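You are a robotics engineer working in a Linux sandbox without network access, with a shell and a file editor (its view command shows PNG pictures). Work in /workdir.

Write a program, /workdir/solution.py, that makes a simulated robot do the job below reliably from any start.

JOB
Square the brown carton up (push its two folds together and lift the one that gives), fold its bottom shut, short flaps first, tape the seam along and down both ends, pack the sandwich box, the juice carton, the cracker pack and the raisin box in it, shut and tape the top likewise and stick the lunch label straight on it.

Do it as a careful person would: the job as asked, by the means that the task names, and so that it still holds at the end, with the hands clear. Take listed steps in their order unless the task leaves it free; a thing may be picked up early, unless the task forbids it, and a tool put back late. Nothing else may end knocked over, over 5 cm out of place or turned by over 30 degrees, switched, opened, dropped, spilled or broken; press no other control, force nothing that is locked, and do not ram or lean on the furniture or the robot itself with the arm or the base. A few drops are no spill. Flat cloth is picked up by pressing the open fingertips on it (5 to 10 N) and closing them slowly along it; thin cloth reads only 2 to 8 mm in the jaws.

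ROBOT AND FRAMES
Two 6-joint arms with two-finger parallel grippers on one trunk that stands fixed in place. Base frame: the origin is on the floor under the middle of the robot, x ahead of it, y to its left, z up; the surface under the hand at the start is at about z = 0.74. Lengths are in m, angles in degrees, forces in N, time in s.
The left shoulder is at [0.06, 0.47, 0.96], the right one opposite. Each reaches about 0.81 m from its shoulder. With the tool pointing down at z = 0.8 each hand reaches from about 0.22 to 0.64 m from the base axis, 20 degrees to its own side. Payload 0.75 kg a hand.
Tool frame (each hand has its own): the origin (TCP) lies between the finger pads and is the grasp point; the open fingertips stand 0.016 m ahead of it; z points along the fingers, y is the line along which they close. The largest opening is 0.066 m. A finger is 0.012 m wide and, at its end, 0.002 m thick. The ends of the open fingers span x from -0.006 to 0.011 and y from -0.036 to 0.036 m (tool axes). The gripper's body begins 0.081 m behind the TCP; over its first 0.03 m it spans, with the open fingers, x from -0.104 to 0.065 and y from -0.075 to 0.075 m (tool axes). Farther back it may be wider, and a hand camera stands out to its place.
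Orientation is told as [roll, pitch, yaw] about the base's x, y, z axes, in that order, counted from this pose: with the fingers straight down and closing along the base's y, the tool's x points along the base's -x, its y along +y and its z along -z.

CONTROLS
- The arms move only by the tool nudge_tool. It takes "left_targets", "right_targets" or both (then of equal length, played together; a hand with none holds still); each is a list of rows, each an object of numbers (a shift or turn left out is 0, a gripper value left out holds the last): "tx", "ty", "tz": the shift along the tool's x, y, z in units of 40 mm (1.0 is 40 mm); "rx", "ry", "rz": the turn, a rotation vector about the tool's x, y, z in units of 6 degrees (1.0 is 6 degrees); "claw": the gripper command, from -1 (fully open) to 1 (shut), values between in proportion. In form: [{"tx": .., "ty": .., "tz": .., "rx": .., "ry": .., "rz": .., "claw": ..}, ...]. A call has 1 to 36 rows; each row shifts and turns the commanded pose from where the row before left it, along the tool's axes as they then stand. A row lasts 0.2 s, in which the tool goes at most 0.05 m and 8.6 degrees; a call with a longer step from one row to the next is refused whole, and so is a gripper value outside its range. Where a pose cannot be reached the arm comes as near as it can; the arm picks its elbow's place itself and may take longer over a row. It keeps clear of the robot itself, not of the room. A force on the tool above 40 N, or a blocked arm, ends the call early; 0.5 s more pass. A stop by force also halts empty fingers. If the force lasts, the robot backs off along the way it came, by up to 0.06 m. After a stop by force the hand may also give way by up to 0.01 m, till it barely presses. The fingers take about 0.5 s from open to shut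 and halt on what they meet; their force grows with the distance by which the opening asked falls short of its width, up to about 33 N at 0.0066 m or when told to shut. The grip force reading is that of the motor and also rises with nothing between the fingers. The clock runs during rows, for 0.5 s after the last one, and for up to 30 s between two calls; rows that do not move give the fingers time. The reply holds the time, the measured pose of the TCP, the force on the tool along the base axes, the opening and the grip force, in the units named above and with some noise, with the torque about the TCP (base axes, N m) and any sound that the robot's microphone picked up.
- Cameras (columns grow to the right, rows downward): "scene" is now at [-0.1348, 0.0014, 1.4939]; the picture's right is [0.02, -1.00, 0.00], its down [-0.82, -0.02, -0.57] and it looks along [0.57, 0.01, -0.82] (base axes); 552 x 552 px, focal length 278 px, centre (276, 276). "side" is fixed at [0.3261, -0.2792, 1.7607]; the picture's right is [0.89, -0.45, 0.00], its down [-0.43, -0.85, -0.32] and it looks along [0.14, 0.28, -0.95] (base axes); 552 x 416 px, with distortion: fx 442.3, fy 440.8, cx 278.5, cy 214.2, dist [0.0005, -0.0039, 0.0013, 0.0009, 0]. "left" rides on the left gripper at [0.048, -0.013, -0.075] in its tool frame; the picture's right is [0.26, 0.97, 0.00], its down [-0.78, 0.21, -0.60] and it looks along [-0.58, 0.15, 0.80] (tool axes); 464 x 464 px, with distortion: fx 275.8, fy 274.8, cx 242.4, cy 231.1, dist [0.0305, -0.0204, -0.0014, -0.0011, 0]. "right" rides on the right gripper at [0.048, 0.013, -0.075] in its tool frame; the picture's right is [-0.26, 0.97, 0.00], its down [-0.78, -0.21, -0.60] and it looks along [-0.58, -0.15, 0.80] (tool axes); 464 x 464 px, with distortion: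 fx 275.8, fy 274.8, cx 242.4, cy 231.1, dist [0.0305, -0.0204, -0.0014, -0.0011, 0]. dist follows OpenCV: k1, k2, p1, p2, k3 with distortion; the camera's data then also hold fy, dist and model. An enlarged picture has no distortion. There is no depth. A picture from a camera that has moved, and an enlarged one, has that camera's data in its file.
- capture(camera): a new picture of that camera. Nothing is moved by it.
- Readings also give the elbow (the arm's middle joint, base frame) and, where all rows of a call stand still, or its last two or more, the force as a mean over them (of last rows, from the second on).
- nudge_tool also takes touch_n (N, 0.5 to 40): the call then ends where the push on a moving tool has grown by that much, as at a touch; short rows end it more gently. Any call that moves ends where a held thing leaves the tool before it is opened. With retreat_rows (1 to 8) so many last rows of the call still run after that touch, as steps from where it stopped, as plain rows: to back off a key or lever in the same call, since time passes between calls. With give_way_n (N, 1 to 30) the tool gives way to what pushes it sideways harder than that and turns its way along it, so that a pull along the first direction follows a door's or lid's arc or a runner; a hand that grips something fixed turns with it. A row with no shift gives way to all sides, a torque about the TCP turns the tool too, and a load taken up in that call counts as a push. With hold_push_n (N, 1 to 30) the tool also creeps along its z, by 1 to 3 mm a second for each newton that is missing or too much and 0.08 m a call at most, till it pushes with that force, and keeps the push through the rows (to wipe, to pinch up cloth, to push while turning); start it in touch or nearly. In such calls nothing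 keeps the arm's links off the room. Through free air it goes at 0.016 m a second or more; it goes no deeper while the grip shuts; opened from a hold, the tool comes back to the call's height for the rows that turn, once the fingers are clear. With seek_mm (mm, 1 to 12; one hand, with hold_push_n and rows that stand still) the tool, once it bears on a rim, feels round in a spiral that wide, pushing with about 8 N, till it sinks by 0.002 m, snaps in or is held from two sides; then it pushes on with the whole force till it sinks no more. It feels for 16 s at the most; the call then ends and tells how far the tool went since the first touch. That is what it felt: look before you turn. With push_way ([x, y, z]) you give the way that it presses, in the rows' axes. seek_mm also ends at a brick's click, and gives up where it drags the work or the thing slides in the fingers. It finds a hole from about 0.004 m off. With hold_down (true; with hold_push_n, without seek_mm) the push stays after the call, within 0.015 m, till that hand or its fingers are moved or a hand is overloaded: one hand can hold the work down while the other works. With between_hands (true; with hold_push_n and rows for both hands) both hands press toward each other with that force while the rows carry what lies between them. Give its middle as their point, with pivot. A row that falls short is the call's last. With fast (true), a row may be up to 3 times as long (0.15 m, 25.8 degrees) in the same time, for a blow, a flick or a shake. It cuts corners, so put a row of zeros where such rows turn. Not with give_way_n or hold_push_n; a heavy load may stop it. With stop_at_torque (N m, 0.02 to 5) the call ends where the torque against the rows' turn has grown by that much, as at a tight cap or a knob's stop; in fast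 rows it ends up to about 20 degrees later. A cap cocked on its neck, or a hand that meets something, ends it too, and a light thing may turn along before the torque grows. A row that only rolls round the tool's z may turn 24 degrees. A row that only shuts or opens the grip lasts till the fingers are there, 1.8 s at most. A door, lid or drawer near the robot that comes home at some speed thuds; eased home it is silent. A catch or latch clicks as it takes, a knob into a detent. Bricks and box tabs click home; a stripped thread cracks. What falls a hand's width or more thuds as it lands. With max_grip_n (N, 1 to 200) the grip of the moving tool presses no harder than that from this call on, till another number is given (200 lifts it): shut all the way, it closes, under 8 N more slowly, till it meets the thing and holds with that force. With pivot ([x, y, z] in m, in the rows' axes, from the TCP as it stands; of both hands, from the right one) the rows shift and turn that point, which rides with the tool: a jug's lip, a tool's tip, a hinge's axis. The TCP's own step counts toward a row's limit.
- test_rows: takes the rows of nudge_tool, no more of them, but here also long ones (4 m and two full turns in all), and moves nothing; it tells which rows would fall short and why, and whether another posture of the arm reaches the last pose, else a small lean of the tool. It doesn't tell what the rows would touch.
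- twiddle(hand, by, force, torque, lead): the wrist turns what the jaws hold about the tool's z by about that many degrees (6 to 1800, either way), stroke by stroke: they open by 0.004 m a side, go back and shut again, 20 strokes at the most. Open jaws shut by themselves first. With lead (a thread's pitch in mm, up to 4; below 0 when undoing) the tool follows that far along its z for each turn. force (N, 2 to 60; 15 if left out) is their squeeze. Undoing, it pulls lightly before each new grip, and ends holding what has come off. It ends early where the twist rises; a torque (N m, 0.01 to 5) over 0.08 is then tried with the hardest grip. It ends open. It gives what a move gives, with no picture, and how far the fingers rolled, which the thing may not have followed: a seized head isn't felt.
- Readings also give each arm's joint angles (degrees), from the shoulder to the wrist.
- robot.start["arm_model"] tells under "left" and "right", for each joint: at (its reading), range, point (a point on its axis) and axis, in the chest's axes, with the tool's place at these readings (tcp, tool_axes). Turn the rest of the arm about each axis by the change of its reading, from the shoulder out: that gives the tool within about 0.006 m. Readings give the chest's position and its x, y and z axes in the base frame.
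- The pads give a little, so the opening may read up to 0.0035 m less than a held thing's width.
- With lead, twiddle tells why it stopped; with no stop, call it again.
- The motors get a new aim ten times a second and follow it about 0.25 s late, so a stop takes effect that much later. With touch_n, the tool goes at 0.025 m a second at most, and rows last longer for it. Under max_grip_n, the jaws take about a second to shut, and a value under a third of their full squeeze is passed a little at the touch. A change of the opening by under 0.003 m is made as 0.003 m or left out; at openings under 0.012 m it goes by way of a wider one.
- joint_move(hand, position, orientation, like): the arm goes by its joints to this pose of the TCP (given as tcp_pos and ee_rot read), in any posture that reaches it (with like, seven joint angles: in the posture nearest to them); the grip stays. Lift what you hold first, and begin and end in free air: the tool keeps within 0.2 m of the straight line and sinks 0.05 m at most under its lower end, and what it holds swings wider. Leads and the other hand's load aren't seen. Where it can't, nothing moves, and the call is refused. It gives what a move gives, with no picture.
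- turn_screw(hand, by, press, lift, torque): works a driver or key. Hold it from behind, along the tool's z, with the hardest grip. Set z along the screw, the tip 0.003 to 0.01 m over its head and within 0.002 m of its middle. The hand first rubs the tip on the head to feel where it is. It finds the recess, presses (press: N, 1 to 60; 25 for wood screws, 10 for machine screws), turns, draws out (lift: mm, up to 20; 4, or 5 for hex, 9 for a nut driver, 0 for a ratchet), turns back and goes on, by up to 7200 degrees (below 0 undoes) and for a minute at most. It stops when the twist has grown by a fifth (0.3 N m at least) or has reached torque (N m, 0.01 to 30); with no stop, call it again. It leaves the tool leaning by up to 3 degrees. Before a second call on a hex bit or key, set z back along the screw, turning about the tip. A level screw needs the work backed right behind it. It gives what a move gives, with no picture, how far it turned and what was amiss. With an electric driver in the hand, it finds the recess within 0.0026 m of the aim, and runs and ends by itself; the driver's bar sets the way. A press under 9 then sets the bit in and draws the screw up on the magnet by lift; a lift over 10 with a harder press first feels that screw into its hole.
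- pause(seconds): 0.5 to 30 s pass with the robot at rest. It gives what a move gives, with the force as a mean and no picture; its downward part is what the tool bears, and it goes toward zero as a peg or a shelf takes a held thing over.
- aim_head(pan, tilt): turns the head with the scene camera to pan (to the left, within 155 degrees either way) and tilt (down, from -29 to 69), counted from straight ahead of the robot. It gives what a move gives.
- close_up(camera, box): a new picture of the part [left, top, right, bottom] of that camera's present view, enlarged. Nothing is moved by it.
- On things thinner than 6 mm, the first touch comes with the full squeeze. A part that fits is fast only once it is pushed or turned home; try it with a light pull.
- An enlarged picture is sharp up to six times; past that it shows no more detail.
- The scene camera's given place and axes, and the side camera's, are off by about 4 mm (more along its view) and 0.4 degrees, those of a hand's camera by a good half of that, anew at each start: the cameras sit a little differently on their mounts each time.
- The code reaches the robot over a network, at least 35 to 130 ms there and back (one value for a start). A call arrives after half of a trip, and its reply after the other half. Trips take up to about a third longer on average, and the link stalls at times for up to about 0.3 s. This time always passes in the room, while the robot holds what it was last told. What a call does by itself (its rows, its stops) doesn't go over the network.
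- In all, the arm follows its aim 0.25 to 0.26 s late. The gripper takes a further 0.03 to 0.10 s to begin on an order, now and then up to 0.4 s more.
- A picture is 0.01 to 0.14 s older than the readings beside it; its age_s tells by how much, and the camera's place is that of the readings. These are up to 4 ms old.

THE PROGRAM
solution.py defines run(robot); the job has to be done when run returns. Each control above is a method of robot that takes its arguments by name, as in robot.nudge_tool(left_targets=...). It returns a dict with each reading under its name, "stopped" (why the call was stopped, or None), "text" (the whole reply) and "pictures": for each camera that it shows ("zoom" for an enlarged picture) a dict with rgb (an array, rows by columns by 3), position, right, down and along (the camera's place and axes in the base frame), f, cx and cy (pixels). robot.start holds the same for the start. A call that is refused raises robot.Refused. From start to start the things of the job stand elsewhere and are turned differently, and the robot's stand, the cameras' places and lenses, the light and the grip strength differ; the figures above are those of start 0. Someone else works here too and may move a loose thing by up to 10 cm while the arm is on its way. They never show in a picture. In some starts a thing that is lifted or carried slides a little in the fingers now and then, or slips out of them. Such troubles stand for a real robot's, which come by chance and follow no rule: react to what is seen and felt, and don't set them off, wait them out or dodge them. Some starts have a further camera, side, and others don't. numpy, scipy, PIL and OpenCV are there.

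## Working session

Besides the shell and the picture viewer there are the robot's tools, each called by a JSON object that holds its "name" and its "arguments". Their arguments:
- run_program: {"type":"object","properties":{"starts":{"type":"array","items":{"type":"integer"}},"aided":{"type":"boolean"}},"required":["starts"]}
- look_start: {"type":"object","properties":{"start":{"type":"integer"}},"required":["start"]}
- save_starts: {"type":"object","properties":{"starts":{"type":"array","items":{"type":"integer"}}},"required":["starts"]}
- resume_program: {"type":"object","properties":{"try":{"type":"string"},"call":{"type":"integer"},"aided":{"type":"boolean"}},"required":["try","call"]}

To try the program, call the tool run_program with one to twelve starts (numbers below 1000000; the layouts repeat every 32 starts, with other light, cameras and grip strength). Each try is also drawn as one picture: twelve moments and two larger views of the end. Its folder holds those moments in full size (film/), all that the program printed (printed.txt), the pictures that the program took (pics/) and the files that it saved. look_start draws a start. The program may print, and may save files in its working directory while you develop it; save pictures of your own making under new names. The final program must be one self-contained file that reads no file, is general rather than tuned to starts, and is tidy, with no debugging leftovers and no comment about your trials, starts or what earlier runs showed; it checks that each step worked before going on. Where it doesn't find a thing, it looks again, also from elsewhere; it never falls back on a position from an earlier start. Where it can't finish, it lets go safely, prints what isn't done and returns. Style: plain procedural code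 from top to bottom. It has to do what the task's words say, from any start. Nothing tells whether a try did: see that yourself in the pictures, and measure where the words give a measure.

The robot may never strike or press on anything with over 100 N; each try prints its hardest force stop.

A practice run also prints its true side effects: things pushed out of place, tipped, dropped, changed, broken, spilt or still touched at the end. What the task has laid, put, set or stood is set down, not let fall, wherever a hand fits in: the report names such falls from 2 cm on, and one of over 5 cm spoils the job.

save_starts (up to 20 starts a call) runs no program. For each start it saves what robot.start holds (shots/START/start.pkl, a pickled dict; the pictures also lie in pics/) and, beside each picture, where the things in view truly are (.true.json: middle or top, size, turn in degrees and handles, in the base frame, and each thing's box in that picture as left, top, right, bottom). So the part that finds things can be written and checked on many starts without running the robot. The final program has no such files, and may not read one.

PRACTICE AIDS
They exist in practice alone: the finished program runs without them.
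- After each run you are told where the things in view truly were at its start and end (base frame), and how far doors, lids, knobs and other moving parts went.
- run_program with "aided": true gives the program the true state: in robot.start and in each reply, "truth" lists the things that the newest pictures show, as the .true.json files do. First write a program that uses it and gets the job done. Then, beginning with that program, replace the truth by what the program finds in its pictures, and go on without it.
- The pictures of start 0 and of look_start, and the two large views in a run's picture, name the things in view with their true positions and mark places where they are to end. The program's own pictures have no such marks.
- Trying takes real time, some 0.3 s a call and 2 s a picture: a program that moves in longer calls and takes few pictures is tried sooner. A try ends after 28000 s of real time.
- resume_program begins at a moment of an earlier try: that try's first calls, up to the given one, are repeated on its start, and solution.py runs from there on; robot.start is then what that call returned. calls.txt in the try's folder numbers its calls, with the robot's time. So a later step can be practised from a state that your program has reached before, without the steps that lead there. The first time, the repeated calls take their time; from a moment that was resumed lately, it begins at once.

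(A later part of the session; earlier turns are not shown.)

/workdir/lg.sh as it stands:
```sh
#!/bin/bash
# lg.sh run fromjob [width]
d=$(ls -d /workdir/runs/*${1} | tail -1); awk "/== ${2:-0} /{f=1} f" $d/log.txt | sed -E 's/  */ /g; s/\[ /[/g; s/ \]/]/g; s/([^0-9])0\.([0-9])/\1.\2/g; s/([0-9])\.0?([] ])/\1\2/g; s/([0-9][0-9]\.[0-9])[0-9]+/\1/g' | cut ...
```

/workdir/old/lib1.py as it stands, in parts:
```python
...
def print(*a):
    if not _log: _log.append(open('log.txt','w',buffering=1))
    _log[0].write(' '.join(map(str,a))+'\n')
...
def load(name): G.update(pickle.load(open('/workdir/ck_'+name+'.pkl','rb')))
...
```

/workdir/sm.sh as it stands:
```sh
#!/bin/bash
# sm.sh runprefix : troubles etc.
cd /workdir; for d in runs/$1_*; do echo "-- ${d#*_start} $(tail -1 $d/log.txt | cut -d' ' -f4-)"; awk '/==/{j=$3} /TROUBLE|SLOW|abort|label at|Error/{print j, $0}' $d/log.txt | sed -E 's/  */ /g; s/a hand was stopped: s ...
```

{"name": "run_program", "arguments": {"starts": [102,48,50,52,53,64], "aided": true}}

```text
start 102: the program ran to its end; ended at 823 s after 455 calls; force stops 0; side effects: none; picture: runs/103_start102/film.png
truly, at the start (base frame, m): brown carton middle [0.469, -0.058, 0.742], turned -111.0 degrees; sandwich box middle [0.574, 0.123, 0.764], turned -175.0 degrees; brown carton inside top [0.428, -0.042, 0.818], turned -111.0 degrees; juice carton middle [0.568, 0.201, 0.763], turned -175.0 degrees; cracker pack middle [0.561, 0.274, 0.758], turned -175.0 degrees; raisin box middle [0.556, 0.344, 0.755], turned -175.0 degrees; lunch label middle [0.558, -0.362, 0.815], turned -98.0 degrees; brown carton back bottom flap middle [0.333, -0.166, 0.751], turned to 0.0 degrees (shut 90.0, open 0.0); brown carton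 front bottom flap middle [0.386, -0.026, 0.742], turned to 0.0 degrees (shut 90.0, open 0.0); brown carton left bottom flap middle [0.4, 0.001, 0.748], turned to 0.0 degrees (shut 90.0, open 0.0); brown carton back wall middle [0.416, -0.198, 0.751], turned to 178.0 degrees (shut 90.0, open 0.0); brown carton left wall middle [0.48, -0.029, 0.748], turned to 2.0 degrees (shut 90.0, open 0.0); lunch tray middle [0.565, 0.231, 0.745], turned -175.0 degrees; brown carton back top flap middle [0.499, -0.229, 0.751], turned to 0.0 degrees (shut 90.0, open 0.0); brown carton front top flap middle [0.552, -0.089, 0.742], turned to 0.0 degrees (shut 90.0, open 0.0); brown carton left top flap middle [0.559, -0.059, 0.748], turned to 0.0 degrees (shut 90.0, open 0.0)
truly, at the end (base frame, m): brown carton middle [0.429, 0.057, 0.792], turned -97.0 degrees; sandwich box middle [0.369, 0.122, 0.767], turned -11.0 degrees; brown carton inside top [0.353, 0.067, 0.748], turned -97.0 degrees; juice carton middle [0.365, 0.272, 0.759], turned 65.0 degrees; cracker pack middle [0.561, 0.274, 0.758], turned -175.0 degrees; raisin box middle [0.556, 0.344, 0.755], turned -175.0 degrees; lunch label middle [0.558, -0.362, 0.815], turned -98.0 degrees; red tape gun middle [0.401, -0.462, 0.769], turned -81.0 degrees; brown carton left top flap middle [0.366, 0.17, 0.877], turned to 0.0 degrees (shut 90.0, open 0.0); brown carton back top flap middle [0.276, 0.072, 0.881], turned to -0.5 degrees (shut 90.0, open 0.0); brown carton left wall middle [0.366, 0.17, 0.792], turned to 88.1 degrees (shut 90.0, open 0.0); brown carton right top flap middle [0.339, -0.042, 0.877], turned to 0.0 degrees (shut 90.0, open 0.0); brown carton back wall middle [0.276, 0.071, 0.792], turned to 91.9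 degrees (shut 90.0, open 0.0)
truly, parts that move: brown carton back bottom flap turns from 90 (shut) to 0 (open) degrees: 0 at the start, 0 to 90.4 on the way, 90.1 at the end; brown carton front bottom flap turns from 90 (shut) to 0 (open) degrees: 0 at the start, -1.3 to 90.3 on the way, 90.2 at the end; brown carton left bottom flap turns from 90 (shut) to 0 (open) degrees: 0 at the start, 0 to 134.4 on the way, 89.9 at the end; brown carton back wall turns from 90 (shut) to 0 (open) degrees: 178 at the start, 45 to 178 on the way, 91.9 at the end; brown carton left wall turns from 90 (shut) to 0 (open) degrees: 2 at the start, 2 to 135 on the way, 88.1 at the end; brown carton back top flap turns from 90 (shut) to 0 (open) degrees: 0 at the start, -1.3 to 2.6 on the way, -0.5 at the end; brown carton front top flap turns from 90 (shut) to 0 (open) degrees: 0 at the start, 0 to 4.1 on the way, 1.3 at the end; brown carton left top flap turns from 90 (shut) to 0 (open) degrees: 0 at the start, 0 to 0 on the way, 0 at the end
Starting the step anew, since the juice carton is not to be seen.
Starting the step anew, since the juice carton is not to be seen.
Starting the step anew, since the juice carton is not to be seen.
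Starting the step anew, since the juice carton is not to be seen.
Starting the step anew, since the juice carton is not to be seen.
Starting the step anew, since the juice carton is not to be seen.
Starting the step anew, since the juice carton is not to be seen.
Stopped, since the juice carton is not to be seen. Not done: pack the juice carton; pack the cracker pack; pack the raisin box; fold the short top flaps; turn it for taping; fold the long top flaps; tape the top; stick the label on

start 48: the program ran to its end; ended at 1020 s after 534 calls; force stops 0; side effects: none; picture: runs/103_start48/film.png
truly, at the start (base frame, m): brown carton middle [0.447, 0.056, 0.742], turned -86.0 degrees; sandwich box middle [0.348, 0.345, 0.764], turned 69.0 degrees; brown carton inside top [0.402, 0.053, 0.819], turned -86.0 degrees; juice carton middle [0.421, 0.317, 0.763], turned 69.0 degrees; cracker pack middle [0.489, 0.29, 0.758], turned 69.0 degrees; raisin box middle [0.554, 0.265, 0.755], turned 69.0 degrees; lunch label middle [0.496, -0.302, 0.815], turned -85.0 degrees; brown carton back bottom flap middle [0.368, -0.1, 0.751], turned to 0.2 degrees (shut 90.0, open 0.0); brown carton front bottom flap middle [0.358, 0.05, 0.742], turned to 0.0 degrees (shut 90.0, open 0.0); brown carton left bottom flap middle [0.36, 0.08, 0.749], turned to 0.0 degrees (shut 90.0, open 0.0); brown carton back wall middle [0.457, -0.094, 0.751], turned to 178.0 degrees (shut 90.0, open 0.0); brown carton left wall middle [0.445, 0.086, 0.749], turned to 2.0 degrees (shut 90.0, open 0.0); brown carton back top flap middle [0.546, -0.088, 0.751], turned to 0.0 degrees (shut 90.0, open 0.0); brown carton front top flap middle [0.536, 0.062, 0.742], turned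 to 0.0 degrees (shut 90.0, open 0.0); brown carton left top flap middle [0.53, 0.092, 0.749], turned to 0.0 degrees (shut 90.0, open 0.0); lunch tray middle [0.449, 0.306, 0.745], turned 69.0 degrees
truly, at the end (base frame, m): brown carton middle [0.391, 0.016, 0.792], turned -31.0 degrees; sandwich box middle [0.299, -0.011, 0.767], turned 60.0 degrees; juice carton middle [0.414, -0.077, 0.766], turned 59.0 degrees; cracker pack middle [0.362, -0.038, 0.757], turned 59.0 degrees; raisin box middle [0.377, -0.022, 0.782], turned -122.0 degrees; lunch label middle [0.347, -0.071, 0.845], turned -120.0 degrees; red tape gun middle [0.324, -0.348, 0.769], turned -83.0 degrees; lunch tray middle [0.449, 0.306, 0.745], turned 69.0 degrees; brown carton back wall middle [0.318, -0.119, 0.792], turned to 92.0 degrees (shut 90.0, open 0.0); brown carton back top flap middle [0.337, -0.086, 0.843], turned to 90.2 degrees (shut 90.0, open 0.0); label feeder middle [0.522, -0.299, 0.777], turned -85.0 degrees
truly, parts that move: brown carton back bottom flap turns from 90 (shut) to 0 (open) degrees: 0.2 at the start, 0.2 to 90.4 on the way, 90 at the end; brown carton front bottom flap turns from 90 (shut) to 0 (open) degrees: 0 at the start, -1.3 to 90.3 on the way, 90 at the end; brown carton left bottom flap turns from 90 (shut) to 0 (open) degrees: 0 at the start, 0 to 131.1 on the way, 89.7 at the end; brown carton back wall turns from 90 (shut) to 0 (open) degrees: 178 at the start, 45 to 178 on the way, 92 at the end; brown carton left wall turns from 90 (shut) to 0 (open) degrees: 2 at the start, 2 to 135 on the way, 88 at the end; brown carton back top flap turns from 90 (shut) to 0 (open) degrees: 0 at the start, -1.6 to 90.3 on the way, 90.2 at the end; brown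 carton front top flap turns from 90 (shut) to 0 (open) degrees: 0 at the start, 0 to 90.4 on the way, 90.2 at the end; brown carton left top flap turns from 90 (shut) to 0 (open) degrees: 0 at the start, 0 to 123.7 on the way, 89.9 at the end
The carton is packed, taped and labelled.

start 50: the program ran to its end; ended at 1032 s after 518 calls; force stops 0; side effects: none; picture: runs/103_start50/film.png
truly, at the start (base frame, m): brown carton middle [0.414, 0.075, 0.742], turned -87.0 degrees; sandwich box middle [0.561, 0.315, 0.764], turned -91.0 degrees; brown carton inside top [0.369, 0.073, 0.818], turned -87.0 degrees; juice carton middle [0.483, 0.316, 0.763], turned -91.0 degrees; cracker pack middle [0.41, 0.317, 0.758], turned -91.0 degrees; raisin box middle [0.34, 0.318, 0.755], turned -91.0 degrees; lunch label middle [0.517, -0.26, 0.815], turned -97.0 degrees; brown carton back bottom flap middle [0.332, -0.079, 0.751], turned to 0.0 degrees (shut 90.0, open 0.0); brown carton back wall middle [0.421, -0.075, 0.751], turned to 178.0 degrees (shut 90.0, open 0.0); brown carton front bottom flap middle [0.325, 0.071, 0.742], turned to 0.0 degrees (shut 90.0, open 0.0); brown carton left bottom flap middle [0.328, 0.101, 0.748], turned to 0.0 degrees (shut 90.0, open 0.0); brown carton back top flap middle [0.51, -0.071, 0.751], turned to 0.0 degrees (shut 90.0, open 0.0); brown carton left wall middle [0.412, 0.105, 0.748], turned to 2.0 degrees (shut 90.0, open 0.0); lunch tray middle [0.453, 0.317, 0.745], turned -91.0 degrees; brown carton front top flap middle [0.503, 0.079, 0.742], turned to 0.0 degrees (shut 90.0, open 0.0); brown carton left top flap middle [0.497, 0.109, 0.748], turned to 0.0 degrees (shut 90.0, open 0.0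)
truly, at the end (base frame, m): brown carton middle [0.378, 0.012, 0.792], turned -28.0 degrees; sandwich box middle [0.291, -0.02, 0.767], turned -122.0 degrees; juice carton middle [0.403, -0.076, 0.766], turned -118.0 degrees; cracker pack middle [0.35, -0.046, 0.757], turned -119.0 degrees; raisin box middle [0.362, -0.026, 0.782], turned -119.0 degrees; lunch label middle [0.335, -0.074, 0.845], turned -118.0 degrees; red tape gun middle [0.373, -0.331, 0.769], turned -96.0 degrees; brown carton back wall middle [0.31, -0.126, 0.792], turned to 91.8 degrees (shut 90.0, open 0.0); brown carton back top flap middle [0.328, -0.092, 0.843], turned to 90.3 degrees (shut 90.0, open 0.0); lunch tray middle [0.453, 0.317, 0.745], turned -91.0 degrees
truly, parts that move: brown carton back bottom flap turns from 90 (shut) to 0 (open) degrees: 0 at the start, -1.4 to 90.3 on the way, 90 at the end; brown carton back wall turns from 90 (shut) to 0 (open) degrees: 178 at the start, 45 to 178 on the way, 91.8 at the end; brown carton front bottom flap turns from 90 (shut) to 0 (open) degrees: 0 at the start, -1.5 to 90.3 on the way, 90 at the end; brown carton left bottom flap turns from 90 (shut) to 0 (open) degrees: 0 at the start, 0 to 133.8 on the way, 89.7 at the end; brown carton back top flap turns from 90 (shut) to 0 (open) degrees: 0 at the start, -1.4 to 90.3 on the way, 90.3 at the end; brown carton left wall turns from 90 (shut) to 0 (open) degrees: 2 at the start, 2 to 135 on the way, 88.2 at the end; brown carton front top flap turns from 90 (shut) to 0 (open) degrees: 0 at the start, 0 to 90.3 on the way, 90.2 at the end; brown carton left top flap turns from 90 (shut) to 0 (open) degrees: 0 at the start, 0 to 121.1 on the way, 89.9 at the end
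The carton is packed, taped and labelled.

start 52: the program ran to its end; ended at 1044 s after 534 calls; force stops 0; side effects: none; picture: runs/103_start52/film.png
truly, at the start (base frame, m): brown carton middle [0.423, -0.022, 0.742], turned -77.0 degrees; sandwich box middle [0.465, 0.404, 0.764], turned 5.0 degrees; brown carton inside top [0.38, -0.032, 0.818], turned -77.0 degrees; juice carton middle [0.472, 0.327, 0.763], turned 5.0 degrees; cracker pack middle [0.479, 0.254, 0.758], turned 5.0 degrees; raisin box middle [0.485, 0.184, 0.755], turned 5.0 degrees; lunch label middle [0.521, -0.388, 0.815], turned -107.0 degrees; lunch tray middle [0.475, 0.297, 0.745], turned 5.0 degrees; brown carton left bottom flap middle [0.333, -0.012, 0.748], turned to 0.0 degrees (shut 90.0, open 0.0); brown carton front bottom flap middle [0.336, -0.042, 0.742], turned to 0.0 degrees (shut 90.0, open 0.0); brown carton left top flap middle [0.499, 0.027, 0.748], turned to 0.0 degrees (shut 90.0, open 0.0); brown carton back bottom flap middle [0.371, -0.188, 0.751], turned to 0.0 degrees (shut 90.0, open 0.0); brown carton left wall middle [0.416, 0.007, 0.748], turned to 2.0 degrees (shut 90.0, open 0.0); brown carton front top flap middle [0.509, -0.002, 0.742], turned to 0.0 degrees (shut 90.0, open 0.0); brown carton back wall middle [0.457, -0.168, 0.751], turned to 178.0 degrees (shut 90.0, open 0.0); teal t-shirt middle [0.757, 0.359, 0.788], its own corners (two of the hem, then the upper outer ends) [[0.766, 0.265, 0.748], [0.739, 0.369, 0.746], [0.886, 0.278, 0.756], [0.698, 0.29, 0.745]], the middle of its top edge [0.79, 0.469, 0.749], 12% lying open
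truly, at the end (base frame, m): brown carton middle [0.38, 0.019, 0.792], turned -24.0 degrees; sandwich box middle [0.29, -0.023, 0.767], turned 67.0 degrees; brown carton inside top [0.348, -0.051, 0.748], turned -24.0 degrees; juice carton middle [0.404, -0.074, 0.766], turned 66.0 degrees; cracker pack middle [0.351, -0.046, 0.757], turned 65.0 degrees; raisin box middle [0.36, -0.024, 0.782], turned 64.0 degrees; lunch label middle [0.341, -0.07, 0.845], turned -115.0 degrees; red tape gun middle [0.351, -0.441, 0.769], turned -92.0 degrees; brown carton back wall middle [0.321, -0.123, 0.792], turned to 92.0 degrees (shut 90.0, open 0.0); brown carton back top flap middle [0.337, -0.088, 0.843], turned to 90.2 degrees (shut 90.0, open 0.0); lunch tray middle [0.475, 0.297, 0.745], turned 5.0 degrees
truly, parts that move: brown carton left bottom flap turns from 90 (shut) to 0 (open) degrees: 0 at the start, 0 to 135.6 on the way, 89.7 at the end; brown carton front bottom flap turns from 90 (shut) to 0 (open) degrees: 0 at the start, -2.4 to 90.3 on the way, 90 at the end; brown carton left top flap turns from 90 (shut) to 0 (open) degrees: 0 at the start, 0 to 125.5 on the way, 89.9 at the end; brown carton back bottom flap turns from 90 (shut) to 0 (open) degrees: 0 at the start, 0 to 90.3 on the way, 90 at the end; brown carton left wall turns from 90 (shut) to 0 (open) degrees: 2 at the start, 2 to 135 on the way, 88 at the end; brown carton front top flap turns from 90 (shut) to 0 (open) degrees: 0 at the start, 0 to 90.3 on the way, 90.2 at the end; brown carton back wall turns from 90 (shut) to 0 (open) degrees: 178 at the start, 45 to 178 on the way, 92 at the end; brown carton back top flap turns from 90 (shut) to 0 (open) degrees: 0 at the start, -1.8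 to 90.3 on the way, 90.2 at the end
The carton is packed, taped and labelled.

start 53: the program ran to its end; ended at 986 s after 520 calls; force stops 0; side effects: none; picture: runs/103_start53/film.png
truly, at the start (base frame, m): brown carton middle [0.462, 0.033, 0.742], turned -107.0 degrees; sandwich box middle [0.397, 0.267, 0.764], turned 147.0 degrees; brown carton inside top [0.419, 0.046, 0.818], turned -107.0 degrees; juice carton middle [0.44, 0.333, 0.763], turned 147.0 degrees; cracker pack middle [0.48, 0.394, 0.758], turned 147.0 degrees; raisin box middle [0.518, 0.453, 0.755], turned 147.0 degrees; lunch label middle [0.525, -0.311, 0.815], turned -115.0 degrees; brown carton back bottom flap middle [0.333, -0.085, 0.751], turned to 0.0 degrees (shut 90.0, open 0.0); lunch tray middle [0.456, 0.358, 0.745], turned 147.0 degrees; brown carton back wall middle [0.418, -0.111, 0.751], turned to 178.0 degrees (shut 90.0, open 0.0); brown carton front bottom flap middle [0.377, 0.059, 0.742], turned to 0.0 degrees (shut 90.0, open 0.0); brown carton left bottom flap middle [0.389, 0.086, 0.748], turned to 0.0 degrees (shut 90.0, open 0.0); brown carton left wall middle [0.471, 0.061, 0.748], turned to 2.0 degrees (shut 90.0, open 0.0); brown carton back top flap middle [0.503, -0.137, 0.751], turned to 0.0 degrees (shut 90.0, open 0.0); brown carton front top flap middle [0.547, 0.007, 0.742], turned to 0.0 degrees (shut 90.0, open 0.0); brown carton left top flap middle [0.552, 0.037, 0.748], turned to 0.0 degrees (shut 90.0, open 0.0)
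truly, at the end (base frame, m): brown carton middle [0.398, 0.026, 0.792], turned -29.0 degrees; sandwich box middle [0.307, -0.006, 0.767], turned -119.0 degrees; brown carton inside top [0.361, -0.042, 0.748], turned -29.0 degrees; juice carton middle [0.416, -0.063, 0.766], turned -119.0 degrees; cracker pack middle [0.369, -0.028, 0.757], turned -119.0 degrees; raisin box middle [0.376, -0.014, 0.782], turned -120.0 degrees; lunch label middle [0.354, -0.061, 0.845], turned -119.0 degrees; red tape gun middle [0.333, -0.362, 0.769], turned -93.0 degrees; lunch tray middle [0.456, 0.358, 0.745], turned 147.0 degrees; brown carton back wall middle [0.327, -0.111, 0.792], turned to 91.3 degrees (shut 90.0, open 0.0); brown carton back top flap middle [0.345, -0.077, 0.843], turned to 90.2 degrees (shut 90.0, open 0.0)
truly, parts that move: brown carton back bottom flap turns from 90 (shut) to 0 (open) degrees: 0 at the start, -1.5 to 90.4 on the way, 90 at the end; brown carton back wall turns from 90 (shut) to 0 (open) degrees: 178 at the start, 45 to 178 on the way, 91.3 at the end; brown carton front bottom flap turns from 90 (shut) to 0 (open) degrees: 0 at the start, -1.4 to 90.3 on the way, 90 at the end; brown carton left bottom flap turns from 90 (shut) to 0 (open) degrees: 0 at the start, 0 to 135.4 on the way, 89.7 at the end; brown carton left wall turns from 90 (shut) to 0 (open) degrees: 2 at the start, 2 to 135 on the way, 88.7 at the end; brown carton back top flap turns from 90 (shut) to 0 (open) degrees: 0 at the start, -5.1 to 90.3 on the way, 90.2 at the end; brown carton front top flap turns from 90 (shut) to 0 (open) degrees: 0 at the start, -0.2 to 90.3 on the way, 90.2 at the end; brown carton left top flap turns from 90 (shut) to 0 (open) degrees: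 0 at the start, 0 to 123.3 on the way, 89.9 at the end
The carton is packed, taped and labelled.

start 64: the program ran to its end; ended at 1045 s after 538 calls; force stops 0; side effects: none; picture: runs/103_start64/film.png
truly, at the start (base frame, m): brown carton middle [0.455, -0.082, 0.742], turned -106.0 degrees; sandwich box middle [0.504, 0.152, 0.764], turned -158.0 degrees; brown carton inside top [0.412, -0.07, 0.819], turned -106.0 degrees; juice carton middle [0.475, 0.225, 0.763], turned -158.0 degrees; cracker pack middle [0.448, 0.293, 0.758], turned -158.0 degrees; raisin box middle [0.422, 0.358, 0.755], turned -158.0 degrees; lunch label middle [0.543, -0.368, 0.815], turned -102.0 degrees; brown carton front bottom flap middle [0.37, -0.057, 0.742], turned to 0.0 degrees (shut 90.0, open 0.0); brown carton left bottom flap middle [0.382, -0.029, 0.749], turned to 0.0 degrees (shut 90.0, open 0.0); brown carton back bottom flap middle [0.328, -0.201, 0.751], turned to 0.0 degrees (shut 90.0, open 0.0); brown carton left wall middle [0.463, -0.053, 0.749], turned to 2.0 degrees (shut 90.0, open 0.0); brown carton back wall middle [0.413, -0.226, 0.751], turned to 178.0 degrees (shut 90.0, open 0.0); lunch tray middle [0.464, 0.253, 0.745], turned -158.0 degrees; brown carton left top flap middle [0.545, -0.077, 0.749], turned to 0.0 degrees (shut 90.0, open 0.0); brown carton front top flap middle [0.54, -0.107, 0.742], turned to 0.0 degrees (shut 90.0, open 0.0); brown carton back top flap middle [0.498, -0.251, 0.751], turned to 0.0 degrees (shut 90.0, open 0.0)
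truly, at the end (base frame, m): brown carton middle [0.392, 0.021, 0.792], turned -30.0 degrees; sandwich box middle [0.304, -0.011, 0.767], turned -121.0 degrees; brown carton inside top [0.354, -0.046, 0.748], turned -30.0 degrees; juice carton middle [0.418, -0.069, 0.766], turned -120.0 degrees; cracker pack middle [0.366, -0.036, 0.757], turned -120.0 degrees; raisin box middle [0.375, -0.017, 0.782], turned -120.0 degrees; lunch label middle [0.35, -0.068, 0.845], turned -120.0 degrees; red tape gun middle [0.366, -0.445, 0.769], turned -73.0 degrees; brown carton back wall middle [0.318, -0.114, 0.792], turned to 91.1 degrees (shut 90.0, open 0.0); brown carton back top flap middle [0.337, -0.081, 0.843], turned to 90.2 degrees (shut 90.0, open 0.0); lunch tray middle [0.464, 0.253, 0.745], turned -158.0 degrees
truly, parts that move: brown carton front bottom flap turns from 90 (shut) to 0 (open) degrees: 0 at the start, -1.8 to 90.3 on the way, 90 at the end; brown carton left bottom flap turns from 90 (shut) to 0 (open) degrees: 0 at the start, 0 to 134.7 on the way, 89.7 at the end; brown carton back bottom flap turns from 90 (shut) to 0 (open) degrees: 0 at the start, 0 to 90.3 on the way, 90 at the end; brown carton left wall turns from 90 (shut) to 0 (open) degrees: 2 at the start, 2 to 135 on the way, 88.9 at the end; brown carton back wall turns from 90 (shut) to 0 (open) degrees: 178 at the start, 45 to 178 on the way, 91.1 at the end; brown carton left top flap turns from 90 (shut) to 0 (open) degrees: 0 at the start, 0 to 123.7 on the way, 89.9 at the end; brown carton front top flap turns from 90 (shut) to 0 (open) degrees: 0 at the start, 0 to 90.4 on the way, 90.2 at the end; brown carton back top flap turns from 90 (shut) to 0 (open) degrees: 0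 at the start, -1.6 to 90.3 on the way, 90.2 at the end
The carton is packed, taped and labelled.
```

```bash
cd /workdir && ./sm.sh 103 | cut -c1-130; ./lg.sh 103_start102 9 200 | head -50; cat src/30_things.py
```

```text
-- 102 t=823 cpu=66
10 [325] TROUBLE the juice carton is not to be seen
10 [341] TROUBLE the juice carton is not to be seen
10 [357] TROUBLE the juice carton is not to be seen
10 [373] TROUBLE the juice carton is not to be seen
10 [389] TROUBLE the juice carton is not to be seen
10 [405] TROUBLE the juice carton is not to be seen
10 [421] TROUBLE the juice carton is not to be seen
-- 48 t=1019 cpu=72
17 [534] label at [ 0.006 -0.023 1.75 ] label [ 7. -20. 53.] yaw 1.0 0 [0.845, 0.845] n534
-- 50 t=1031 cpu=70
17 [518] label at [-0. -0.02 -0.25] label [ 2. -19. 53.] yaw 0.0 0 [0.844, 0.845] n518
-- 52 t=1043 cpu=67
2 [120] TROUBLE astray left [-0.002 0.002 0.008]
17 [534] label at [-0.001 -0.02 -1. ] label [ 1. -20. 53.] yaw -1.0 0 [0.845, 0.845] n534
-- 53 t=985 cpu=65
17 [520] label at [ 0.001 -0.021 0.625] label [ 4. -20. 53.] yaw 0.0 0 [0.845, 0.845] n520
-- 64 t=1044 cpu=75
17 [538] label at [ 0.007 -0.025 2.5 ] label [ 8. -21. 53.] yaw 0.0 0 [0.845, 0.845] n538
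[277] == 9 pack sandwich box t=575 cpu=45
[278] seen upright [.367 .054] [-106 -3 2 -1 0 2] .020 | m[.363 .056 .792] y-105 t90 lw=88
[279] inside sandwich box .001
[283] grasps 15613.5
[283] place [.37 .28 252.5] .730
[286] pack [-1.5 1 0] .375 .548
[289] width .051
[298] seen upright [.355 .061] [82 -2 1 2 3 0] .040 | m[.352 .065 .792] y-97 t90 lw=88
[299] inside sandwich box .000
[300] grasps .736
[303] pack [0 -2.75 0] 1.000 .399
[306] width .051
[310] confirm [0 1 0] 57
[312] l p[.399 .102 .81] d[-.1 -.2 2] a.2 F[1.2 -1.8 1.6] w.051 q[60 40 87 -41 59 69]
[316] seen upright [.356 .061] [82 -2 2 2 3 0] .020 | m[.353 .064 .792] y-97 t90 lw=88
[317] inside sandwich box .311
[317] == 10 pack juice carton t=642 cpu=50
[318] seen upright [.356 .061] [82 -2 2 2 3 0] .020 | m[.353 .064 .792] y-97 t90 lw=88
[319] inside juice carton .001
[325] TROUBLE the juice carton is not to be seen
[334] seen upright [.356 .061] [82 -2 1 1 3 0] .020 | m[.353 .064 .792] y-97 t90 lw=88
[335] inside juice carton .001
[341] TROUBLE the juice carton is not to be seen
[350] seen upright [.356 .061] [82 -2 2 2 3 0] .020 | m[.353 .064 .792] y-97 t90 lw=88
[351] inside juice carton .001
[357] TROUBLE the juice carton is not to be seen
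[366] seen upright [.356 .062] [82 -2 1 2 3 0] .020 | m[.353 .064 .792] y-97 t90 lw=88
[367] inside juice carton .000
[373] TROUBLE the juice carton is not to be seen
[382] seen upright [.356 .062] [82 -2 0 2 3 0] .020 | m[.353 .064 .792] y-97 t90 lw=88
[383] inside juice carton .001
[389] TROUBLE the juice carton is not to be seen
[398] seen upright [.356 .062] [82 -2 1 2 3 0] .020 | m[.353 .064 .792] y-97 t90 lw=88
[399] inside juice carton .000
[405] TROUBLE the juice carton is not to be seen
[414] seen upright [.356 .062] [82 -2 0 2 3 0] .020 | m[.353 .064 .792] y-97 t90 lw=88
[415] inside juice carton .001
[421] TROUBLE the juice carton is not to be seen
[430] seen upright [.356 .062] [82 -2 0 2 3 0] .020 | m[.353 .064 .792] y-97 t90 lw=88
[431] inside juice carton .001
[435] grasps 1869.7
[435] place [.375 .28 245] .650
[438] pack [-12.5 -1 0] 1.500 .360
[441] width .047
[455] == end t=823 cpu=66


# --------------------------------------------------------- the loose things

def block(centre, sides):
    return (centre + (CORNERS - 0.5) * sides)[None]


def drum(x, y, radius, low, high):
    return np.array([[(x + radius * cosd(a), y + radius * sind(a), z) for a in range(0, 360, 18) for z in (low, high)]])


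def lying(x, z):
    """The pose of a thing from its place and yaw on the table."""
    return vec(x[0], x[1], z), rz(x[2])


def numbers_of(pose):
    return vec(pose[0][0], pose[0][1], atand(pose[1][1, 0], pose[1][0, 0]))


PACKS = {"sandwich box": ("yellow", vec(0.125, 0.052, 0.04)), "juice carton": ("orange", vec(0.118, 0.047, 0.038)),
         "cracker pack": ("blue", vec(0.1, 0.045, 0.028)), "raisin box": ("red", vec(0.062, 0.042, 0.022))}
TRAY_TOP, GUN_LEVEL, LABEL_LEVEL = TABLE + 0.004, TABLE + 0.029, TABLE + 0.075
LEFT_SIDE, RIGHT_SIDE = vec(0.42, 0.33, TABLE), vec(0.43, -0.33, TABLE)
ROLLER, ROLLER_RADIUS = vec(0.1415, -0.0505, 0), 0.012
HANDLE = block(vec(-0.093, -0.017, 0), (0.128, 0.02, 0.03))
ROLL, HUB = drum(0.033, 0.0105, 0.054, -0.023, 0.025), drum(0.033, 0.0105, 0.037, 0.024, 0.025)
LABEL, LABEL_BAND = block(0 * X, (0.114, 0.076, 0)), block(0.045 * X, (0.024, 0.076, 0))


def settle(cam, parts, pose, steps=(0.004, 0.004, 2)):
    """The pose on the table, near this one, at which the solids of all parts best cover their weights."""
    def score(x):
        return sum(under(cam, weights, placed(lying(x, pose[0][2]), solids))[0] for weights, solids in parts)

    return lying(climb(score, numbers_of(pose), steps)[0], pose[0][2])


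def stands_out(cam, mask, pose, solid, margin):
    """How much more of the mask lies on the solid than on and round it."""
    wider = solid + np.sign(solid - solid.mean(1)) * (margin, margin, 0)
    return share(cam, mask, placed(pose, solid)) - share(cam, mask, placed(pose, wider))


def pack_weights(cam, name, near):
    """Above zero on the patches of a pack's colour and of about its size, stripes and letters filled in; zero on the carton."""
    carton = grown(cover(cam, S["carton solids"]), 4)
    mask = np.zeros_like(carton)
    for patch in blobs(colour(cam, PACKS[name][0]) * ~carton, 30):
        if bounding_box(on_level(cam, np.argwhere(patch)[::3, ::-1], near[2]))[1] < 0.21:
            mask |= patch
    stripe = int(min(0.012 * cam["f"] / norm(near - cam["position"]), 35))
    return (grown(grown(mask, stripe), -stripe) - np.float32(0.3)) * ~carton


def find_pack(cam, name, near, radius):
    solid = block(0 * X, PACKS[name][1])
    near = vec(near[0], near[1], TRAY_TOP + PACKS[name][1][2] / 2)
    weights = pack_weights(cam, name, near)
    own = (weights > 0).astype(np.float32)
    starts = [vec(p[0], p[1], yaw) for p in scattered(cam, own, near, radius, 0.014) for yaw in range(0, 180, 30)]
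    x, score = best_of(lambda x: stands_out(cam, own, lying(x, near[2]), solid, 0.018), starts, (0.008, 0.008, 8))
    pose = settle(cam, [(weights, solid)], lying(x, near[2])) if score > 0.25 else None
    return pose if pose and share(cam, own, placed(pose, solid)) > 0.6 else None


def note_pack(name, pose):
    S["at"][name] = pose
    mark(name, pose, -PACKS[name][1] / 2, PACKS[name][1] / 2)


def look_for_packs():
    """Find the one blue thing, and then the other packs and the tray beside it."""
    blue = seek("cracker pack", lambda cam: find_pack(cam, "cracker pack", LEFT_SIDE, 0.36), "left", LEFT_SIDE, 0.34)[0]
    for name in PACKS:
        note_pack(name, seek(name, lambda cam: find_pack(cam, name, blue, 0.18), "left", blue, 0.24))
    a, b = S["at"]["sandwich box"][0], S["at"]["raisin box"][0]
    tray = vec(*(a + b)[:2] / 2, atand(*(a - b)[1::-1]))
    mark("tray", lying(tray, TABLE), (-0.148, -0.085, 0), (0.152, 0.085, 0.01))
    S["left edge"] = footprint(tray, (0.15, 0.085))[:, 1].max() + 0.04


def gun_parts(cam):
    red, tape = colour(cam, "red"), colour(cam, "tape")
    return [(2 * red - 1, HANDLE), (red - 0.5, HUB), (np.maximum(red, tape) - 0.5, ROLL)]


def find_gun(cam):
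    red, tape = colour(cam, "red"), colour(cam, "tape")

    def score(x):
        pose = lying(x, GUN_LEVEL)
        return stands_out(cam, red, pose, HANDLE, 0.02) + share(cam, red, placed(pose, HUB)) / 2 + share(cam, tape, placed(pose, ROLL))

    handles = scattered(cam, red, vec(0.35, -0.28, GUN_LEVEL), 0.3, 0.016)
    x, best = best_of(score, [vec(*(p - rz(yaw) @ HANDLE[0].mean(0))[:2], yaw) for p in handles for yaw in range(-150, -20, 15)], (0.008, 0.008, 4))
    return settle(cam, gun_parts(cam), lying(x, GUN_LEVEL)) if best > 1.15 else None


def note_gun(pose):
    S["at"]["gun"] = pose
    mark("gun", pose, (-0.03, -0.06, -0.029), (0.154, 0.065, 0.029))
    mark("gun handle", pose, (-0.157, -0.027, -0.029), (-0.03, -0.007, 0.015))


def look_for_gun():
    near = seek("tape gun", find_gun, "right", RIGHT_SIDE, 0.33)
    cam = head_picture(near[0], 0.18)
    note_gun(settle(cam, gun_parts(cam), near))


def label_parts(cam):
    green = colour(cam, "green")
    return [(np.maximum(green, hsv(cam)[2] > 0.68) - 0.5, LABEL), (green - 0.5, LABEL_BAND)]


def find_label(cam, near, radius, yaws=range(-75, 76, 15)):
    """The label lying level with this place; its x runs from the white end to the green one."""
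    parts, bands = label_parts(cam), scattered(cam, colour(cam, "green"), near, radius, 0.01)
    starts = [vec(*(p - 0.045 * heading(yaw))[:2], yaw) for p in bands for yaw in yaws]
    x, score = best_of(lambda x: sum(share(cam, weights, placed(lying(x, near[2]), solid)) for weights, solid in parts), starts, (0.006, 0.006, 6))
    return settle(cam, parts, lying(x, near[2])) if score > 0.45 else None


def look_for_feeder():
    near = seek("label", lambda cam: find_label(cam, vec(0.53, -0.3, LABEL_LEVEL), 0.3), "right", RIGHT_SIDE, 0.33)
    cam = head_picture(near[0], 0.11)
    S["at"]["label"] = settle(cam, label_parts(cam), near)
    mark("feeder", S["at"]["label"], (-0.057, -0.06, -0.075), (0.086, 0.06, 0.001))


def look_for_table_edge():
    """Find where the bright table top begins in front of the robot, and keep the work off its back."""
    plan, places = plan_view(head_picture(vec(0.3, 0, TABLE), 0.45), vec(0.3, 0), (0.14, 0.4), TABLE, 0.003)
    light = shades(plan)[2]
    bright = (light > 0.8 * np.percentile(light[:15], 85)).mean(1) > 0.1
    S["edge"] = places[np.argmin(np.r_[bright[:-1], False]), 0, 0]
    back = max(0.58, S["edge"] + 0.34, footprint(S["carton"], FLAT)[:, 0].max() + 0.01)
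    mark("back", (back * X + TABLE * Z, np.eye(3)), (0, -0.22), (0.3, 0.21, 0.27))


def look_for_brown_things():
    """Note what the head sees of the carton's colour that is not the carton."""
    cam = head_picture(vec(0.5, -0.03, TABLE + 0.08), 0.45)
    others = grown(grown(colour(cam, "card") > 0, -1), 3) & ~grown(cover(cam, flat_solids(*S["carton"])), 8)
    S["brown things"] = cam, others.astype(np.float32)


def survey():
    look_for_brown_things()
    look_for_table_edge()
    look_for_packs()
    look_for_gun()
    look_for_feeder()
```

```bash
cd /workdir && sed -n 319,326p runs/103_start102/calls.txt | tr '\n' ';'; ls runs/103_start102/pics | awk -F_ '$1>=318 && $1<=326' | tr '\n' ' '; cat sh.py; grep -n "def seek" -B22 -A24 src/10_vision.py
```

```text
319 644.0 s close_up;320 644.2 s close_up;321 644.5 s close_up;322 647.2 s nudge_tool;323 647.2 s capture;324 651.3 s nudge_tool;325 651.4 s capture;326 652.3 s joint_move;318_zoom.json 318_zoom.png 319_zoom.json 319_zoom.png 320_zoom.json 320_zoom.png 321_zoom.json 321_zoom.png 322_zoom.json 322_zoom.png 324_left.json 324_left.png import sys,cv2,numpy as np
run=sys.argv[1]; ims=[]; W=400
for n in sys.argv[2:]:
    import glob
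    p=glob.glob('runs/%s/pics/%s*.png'%(run,n if '_' in n else n+'_'))+glob.glob('runs/%s/film/%s*.png'%(run,n.lstrip('f')))*n.startswith('f')
    im=cv2.imread(p[0]); s=W/max(im.shape[:2]); im=cv2.resize(im,None,fx=s,fy=s,interpolation=cv2.INTER_AREA)
    c=np.zeros((W,W,3),np.uint8); c[:im.shape[0],:im.shape[1]]=im[:W,:W]
    cv2.putText(c,n,(3,14),0,.5,(0,255,255),1); ims.append(c)
while len(ims)%4: ims.append(np.zeros((W,W,3),np.uint8))
cv2.imwrite('v/a.png',np.vstack([np.hstack(ims[i:i+4]) for i in range(0,len(ims),4)]))
286-    """Climb from the most promising starts."""
287-    return max([climb(score, x, steps, 3) for x in sorted(starts, key=score)[-keep:]], key=lambda found: found[1], default=(None, -9))
288-
289-
290-def looking_at(hand, point, way, distance):
291-    """The tool pose from which the hand's camera looks this way at the point."""
292-    R = axes(way, x=-Z) @ axes(vec(-0.58, -0.15 * SIDE[hand], 0.8), x=X).T
293-    return point - distance * way - R @ LENS, R
294-
295-
296-def views_of(hand, point, radius):
297-    """Pictures of what lies round this point: from the head, and then from a hand above it."""
298-    yield head_picture(point, radius)
299-    park(*HANDS)
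300-    yield head_picture(point, radius)
301-    for azimuth, tilt in ((0, 15), (-40, 35), (40, 35)):
302-        q = ease(hand, [looking_at(hand, point, heading(bearing(hand, point) + azimuth, tilt), 0.42)])[0]
303-        if q is not None:
304-            travel(hand, q)
305-            yield hand_picture(hand)
306-
307-
308:def seek(name, find, hand, point, radius):
309-    for cam in views_of(hand, point, radius):
310-        found = find(cam)
311-        if found is not None:
312-            return found
313-    raise Trouble(f"the {name} is not to be seen")
```

```bash
cd /workdir && python3 sh.py 103_start102 278 298 322 324; sed -n 277,298p runs/103_start102/calls.txt | tr '\n' ';'
```

```text
277 574.8 s close_up;278 576.1 s close_up;279 576.8 s close_up;280 577.0 s close_up;281 577.2 s close_up;282 580.7 s nudge_tool;283 580.8 s capture;284 585.7 s nudge_tool;285 586.9 s nudge_tool;286 586.9 s capture;287 587.8 s nudge_tool;288 589.0 s nudge_tool;289 590.5 s nudge_tool;290 591.7 s nudge_tool;291 592.9 s nudge_tool;292 601.0 s nudge_tool;293 602.3 s nudge_tool;294 604.1 s nudge_tool;295 605.5 s nudge_tool;296 606.6 s nudge_tool;297 611.0 s nudge_tool;298 611.0 s close_up;Traceback (most recent call last):
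  File "/workdir/sh.py", line 6, in <module>
    im=cv2.imread(p[0]); s=W/max(im.shape[:2]); im=cv2.resize(im,None,fx=s,fy=s,interpolation=cv2.INTER_AREA)
                  ~^^^
IndexError: list index out of range
```

View /workdir/v/a.png

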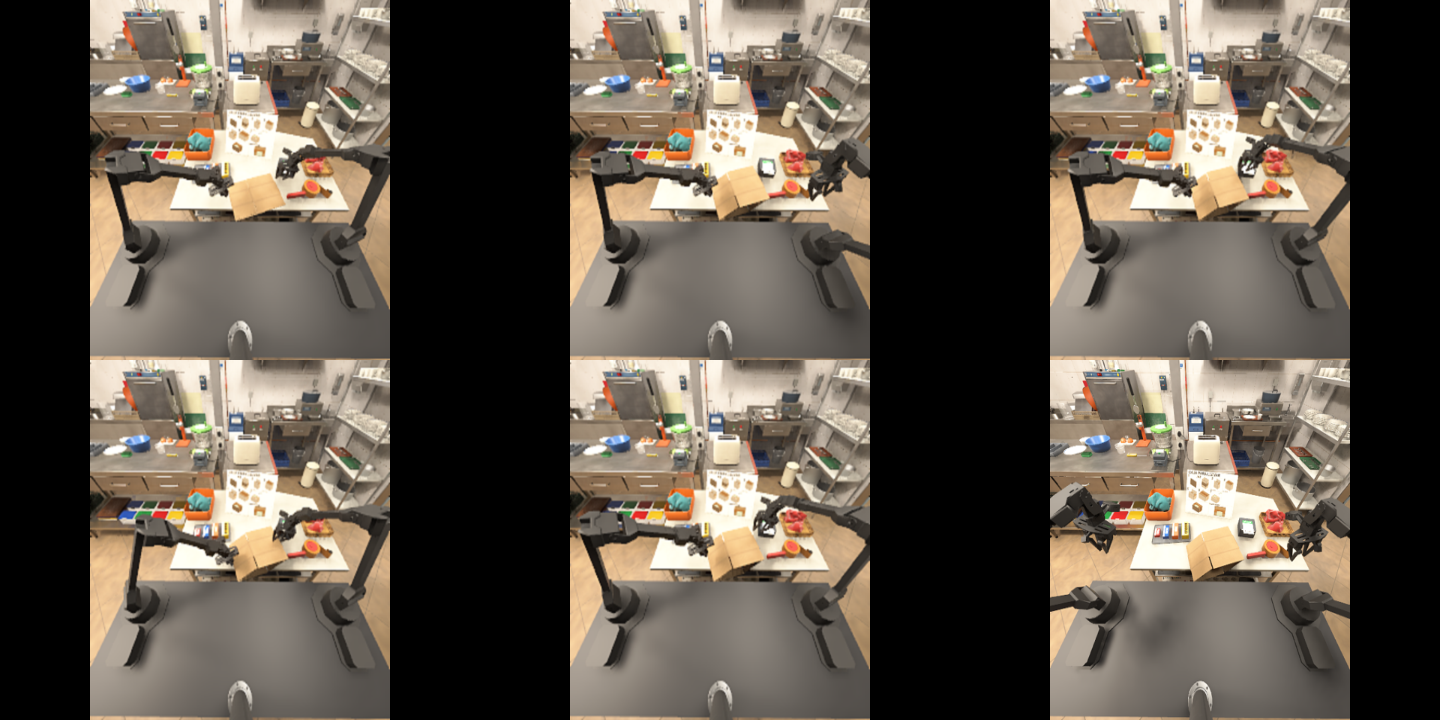

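```bash
cd /workdir && ls runs/103_start102/pics/*.png | xargs -n1 basename | awk -F_ '$1>=274 && $1<=330' | tr '\n' ' '; python3 sh.py 103_start102 280 282 322 324
```

```text
278_zoom.png 279_zoom.png 281_right.png 283_zoom.png 292_zoom.png 306_zoom.png 307_zoom.png 311_zoom.png 318_zoom.png 319_zoom.png 320_zoom.png 321_zoom.png 322_zoom.png 324_left.png 327_left.png Traceback (most recent call last):
  File "/workdir/sh.py", line 6, in <module>
    im=cv2.imread(p[0]); s=W/max(im.shape[:2]); im=cv2.resize(im,None,fx=s,fy=s,interpolation=cv2.INTER_AREA)
                  ~^^^
IndexError: list index out of range
```

```bash
cd /workdir && python3 sh.py 103_start102 321 322 324 327; python3 - <<'E'
import json
for n in ('324_left','327_left'):
    j=json.load(open(f'/workdir/runs/103_start102/pics/{n}.json')); print({k:v for k,v in j.items() if k in('position','along')})
E
```

```text
{'position': [0.5005, 0.3512, 1.1126], 'along': [0.136, -0.5397, -0.8308]}
{'position': [0.5076, 0.1062, 0.8475], 'along': [0.9207, 0.2221, -0.321]}
```

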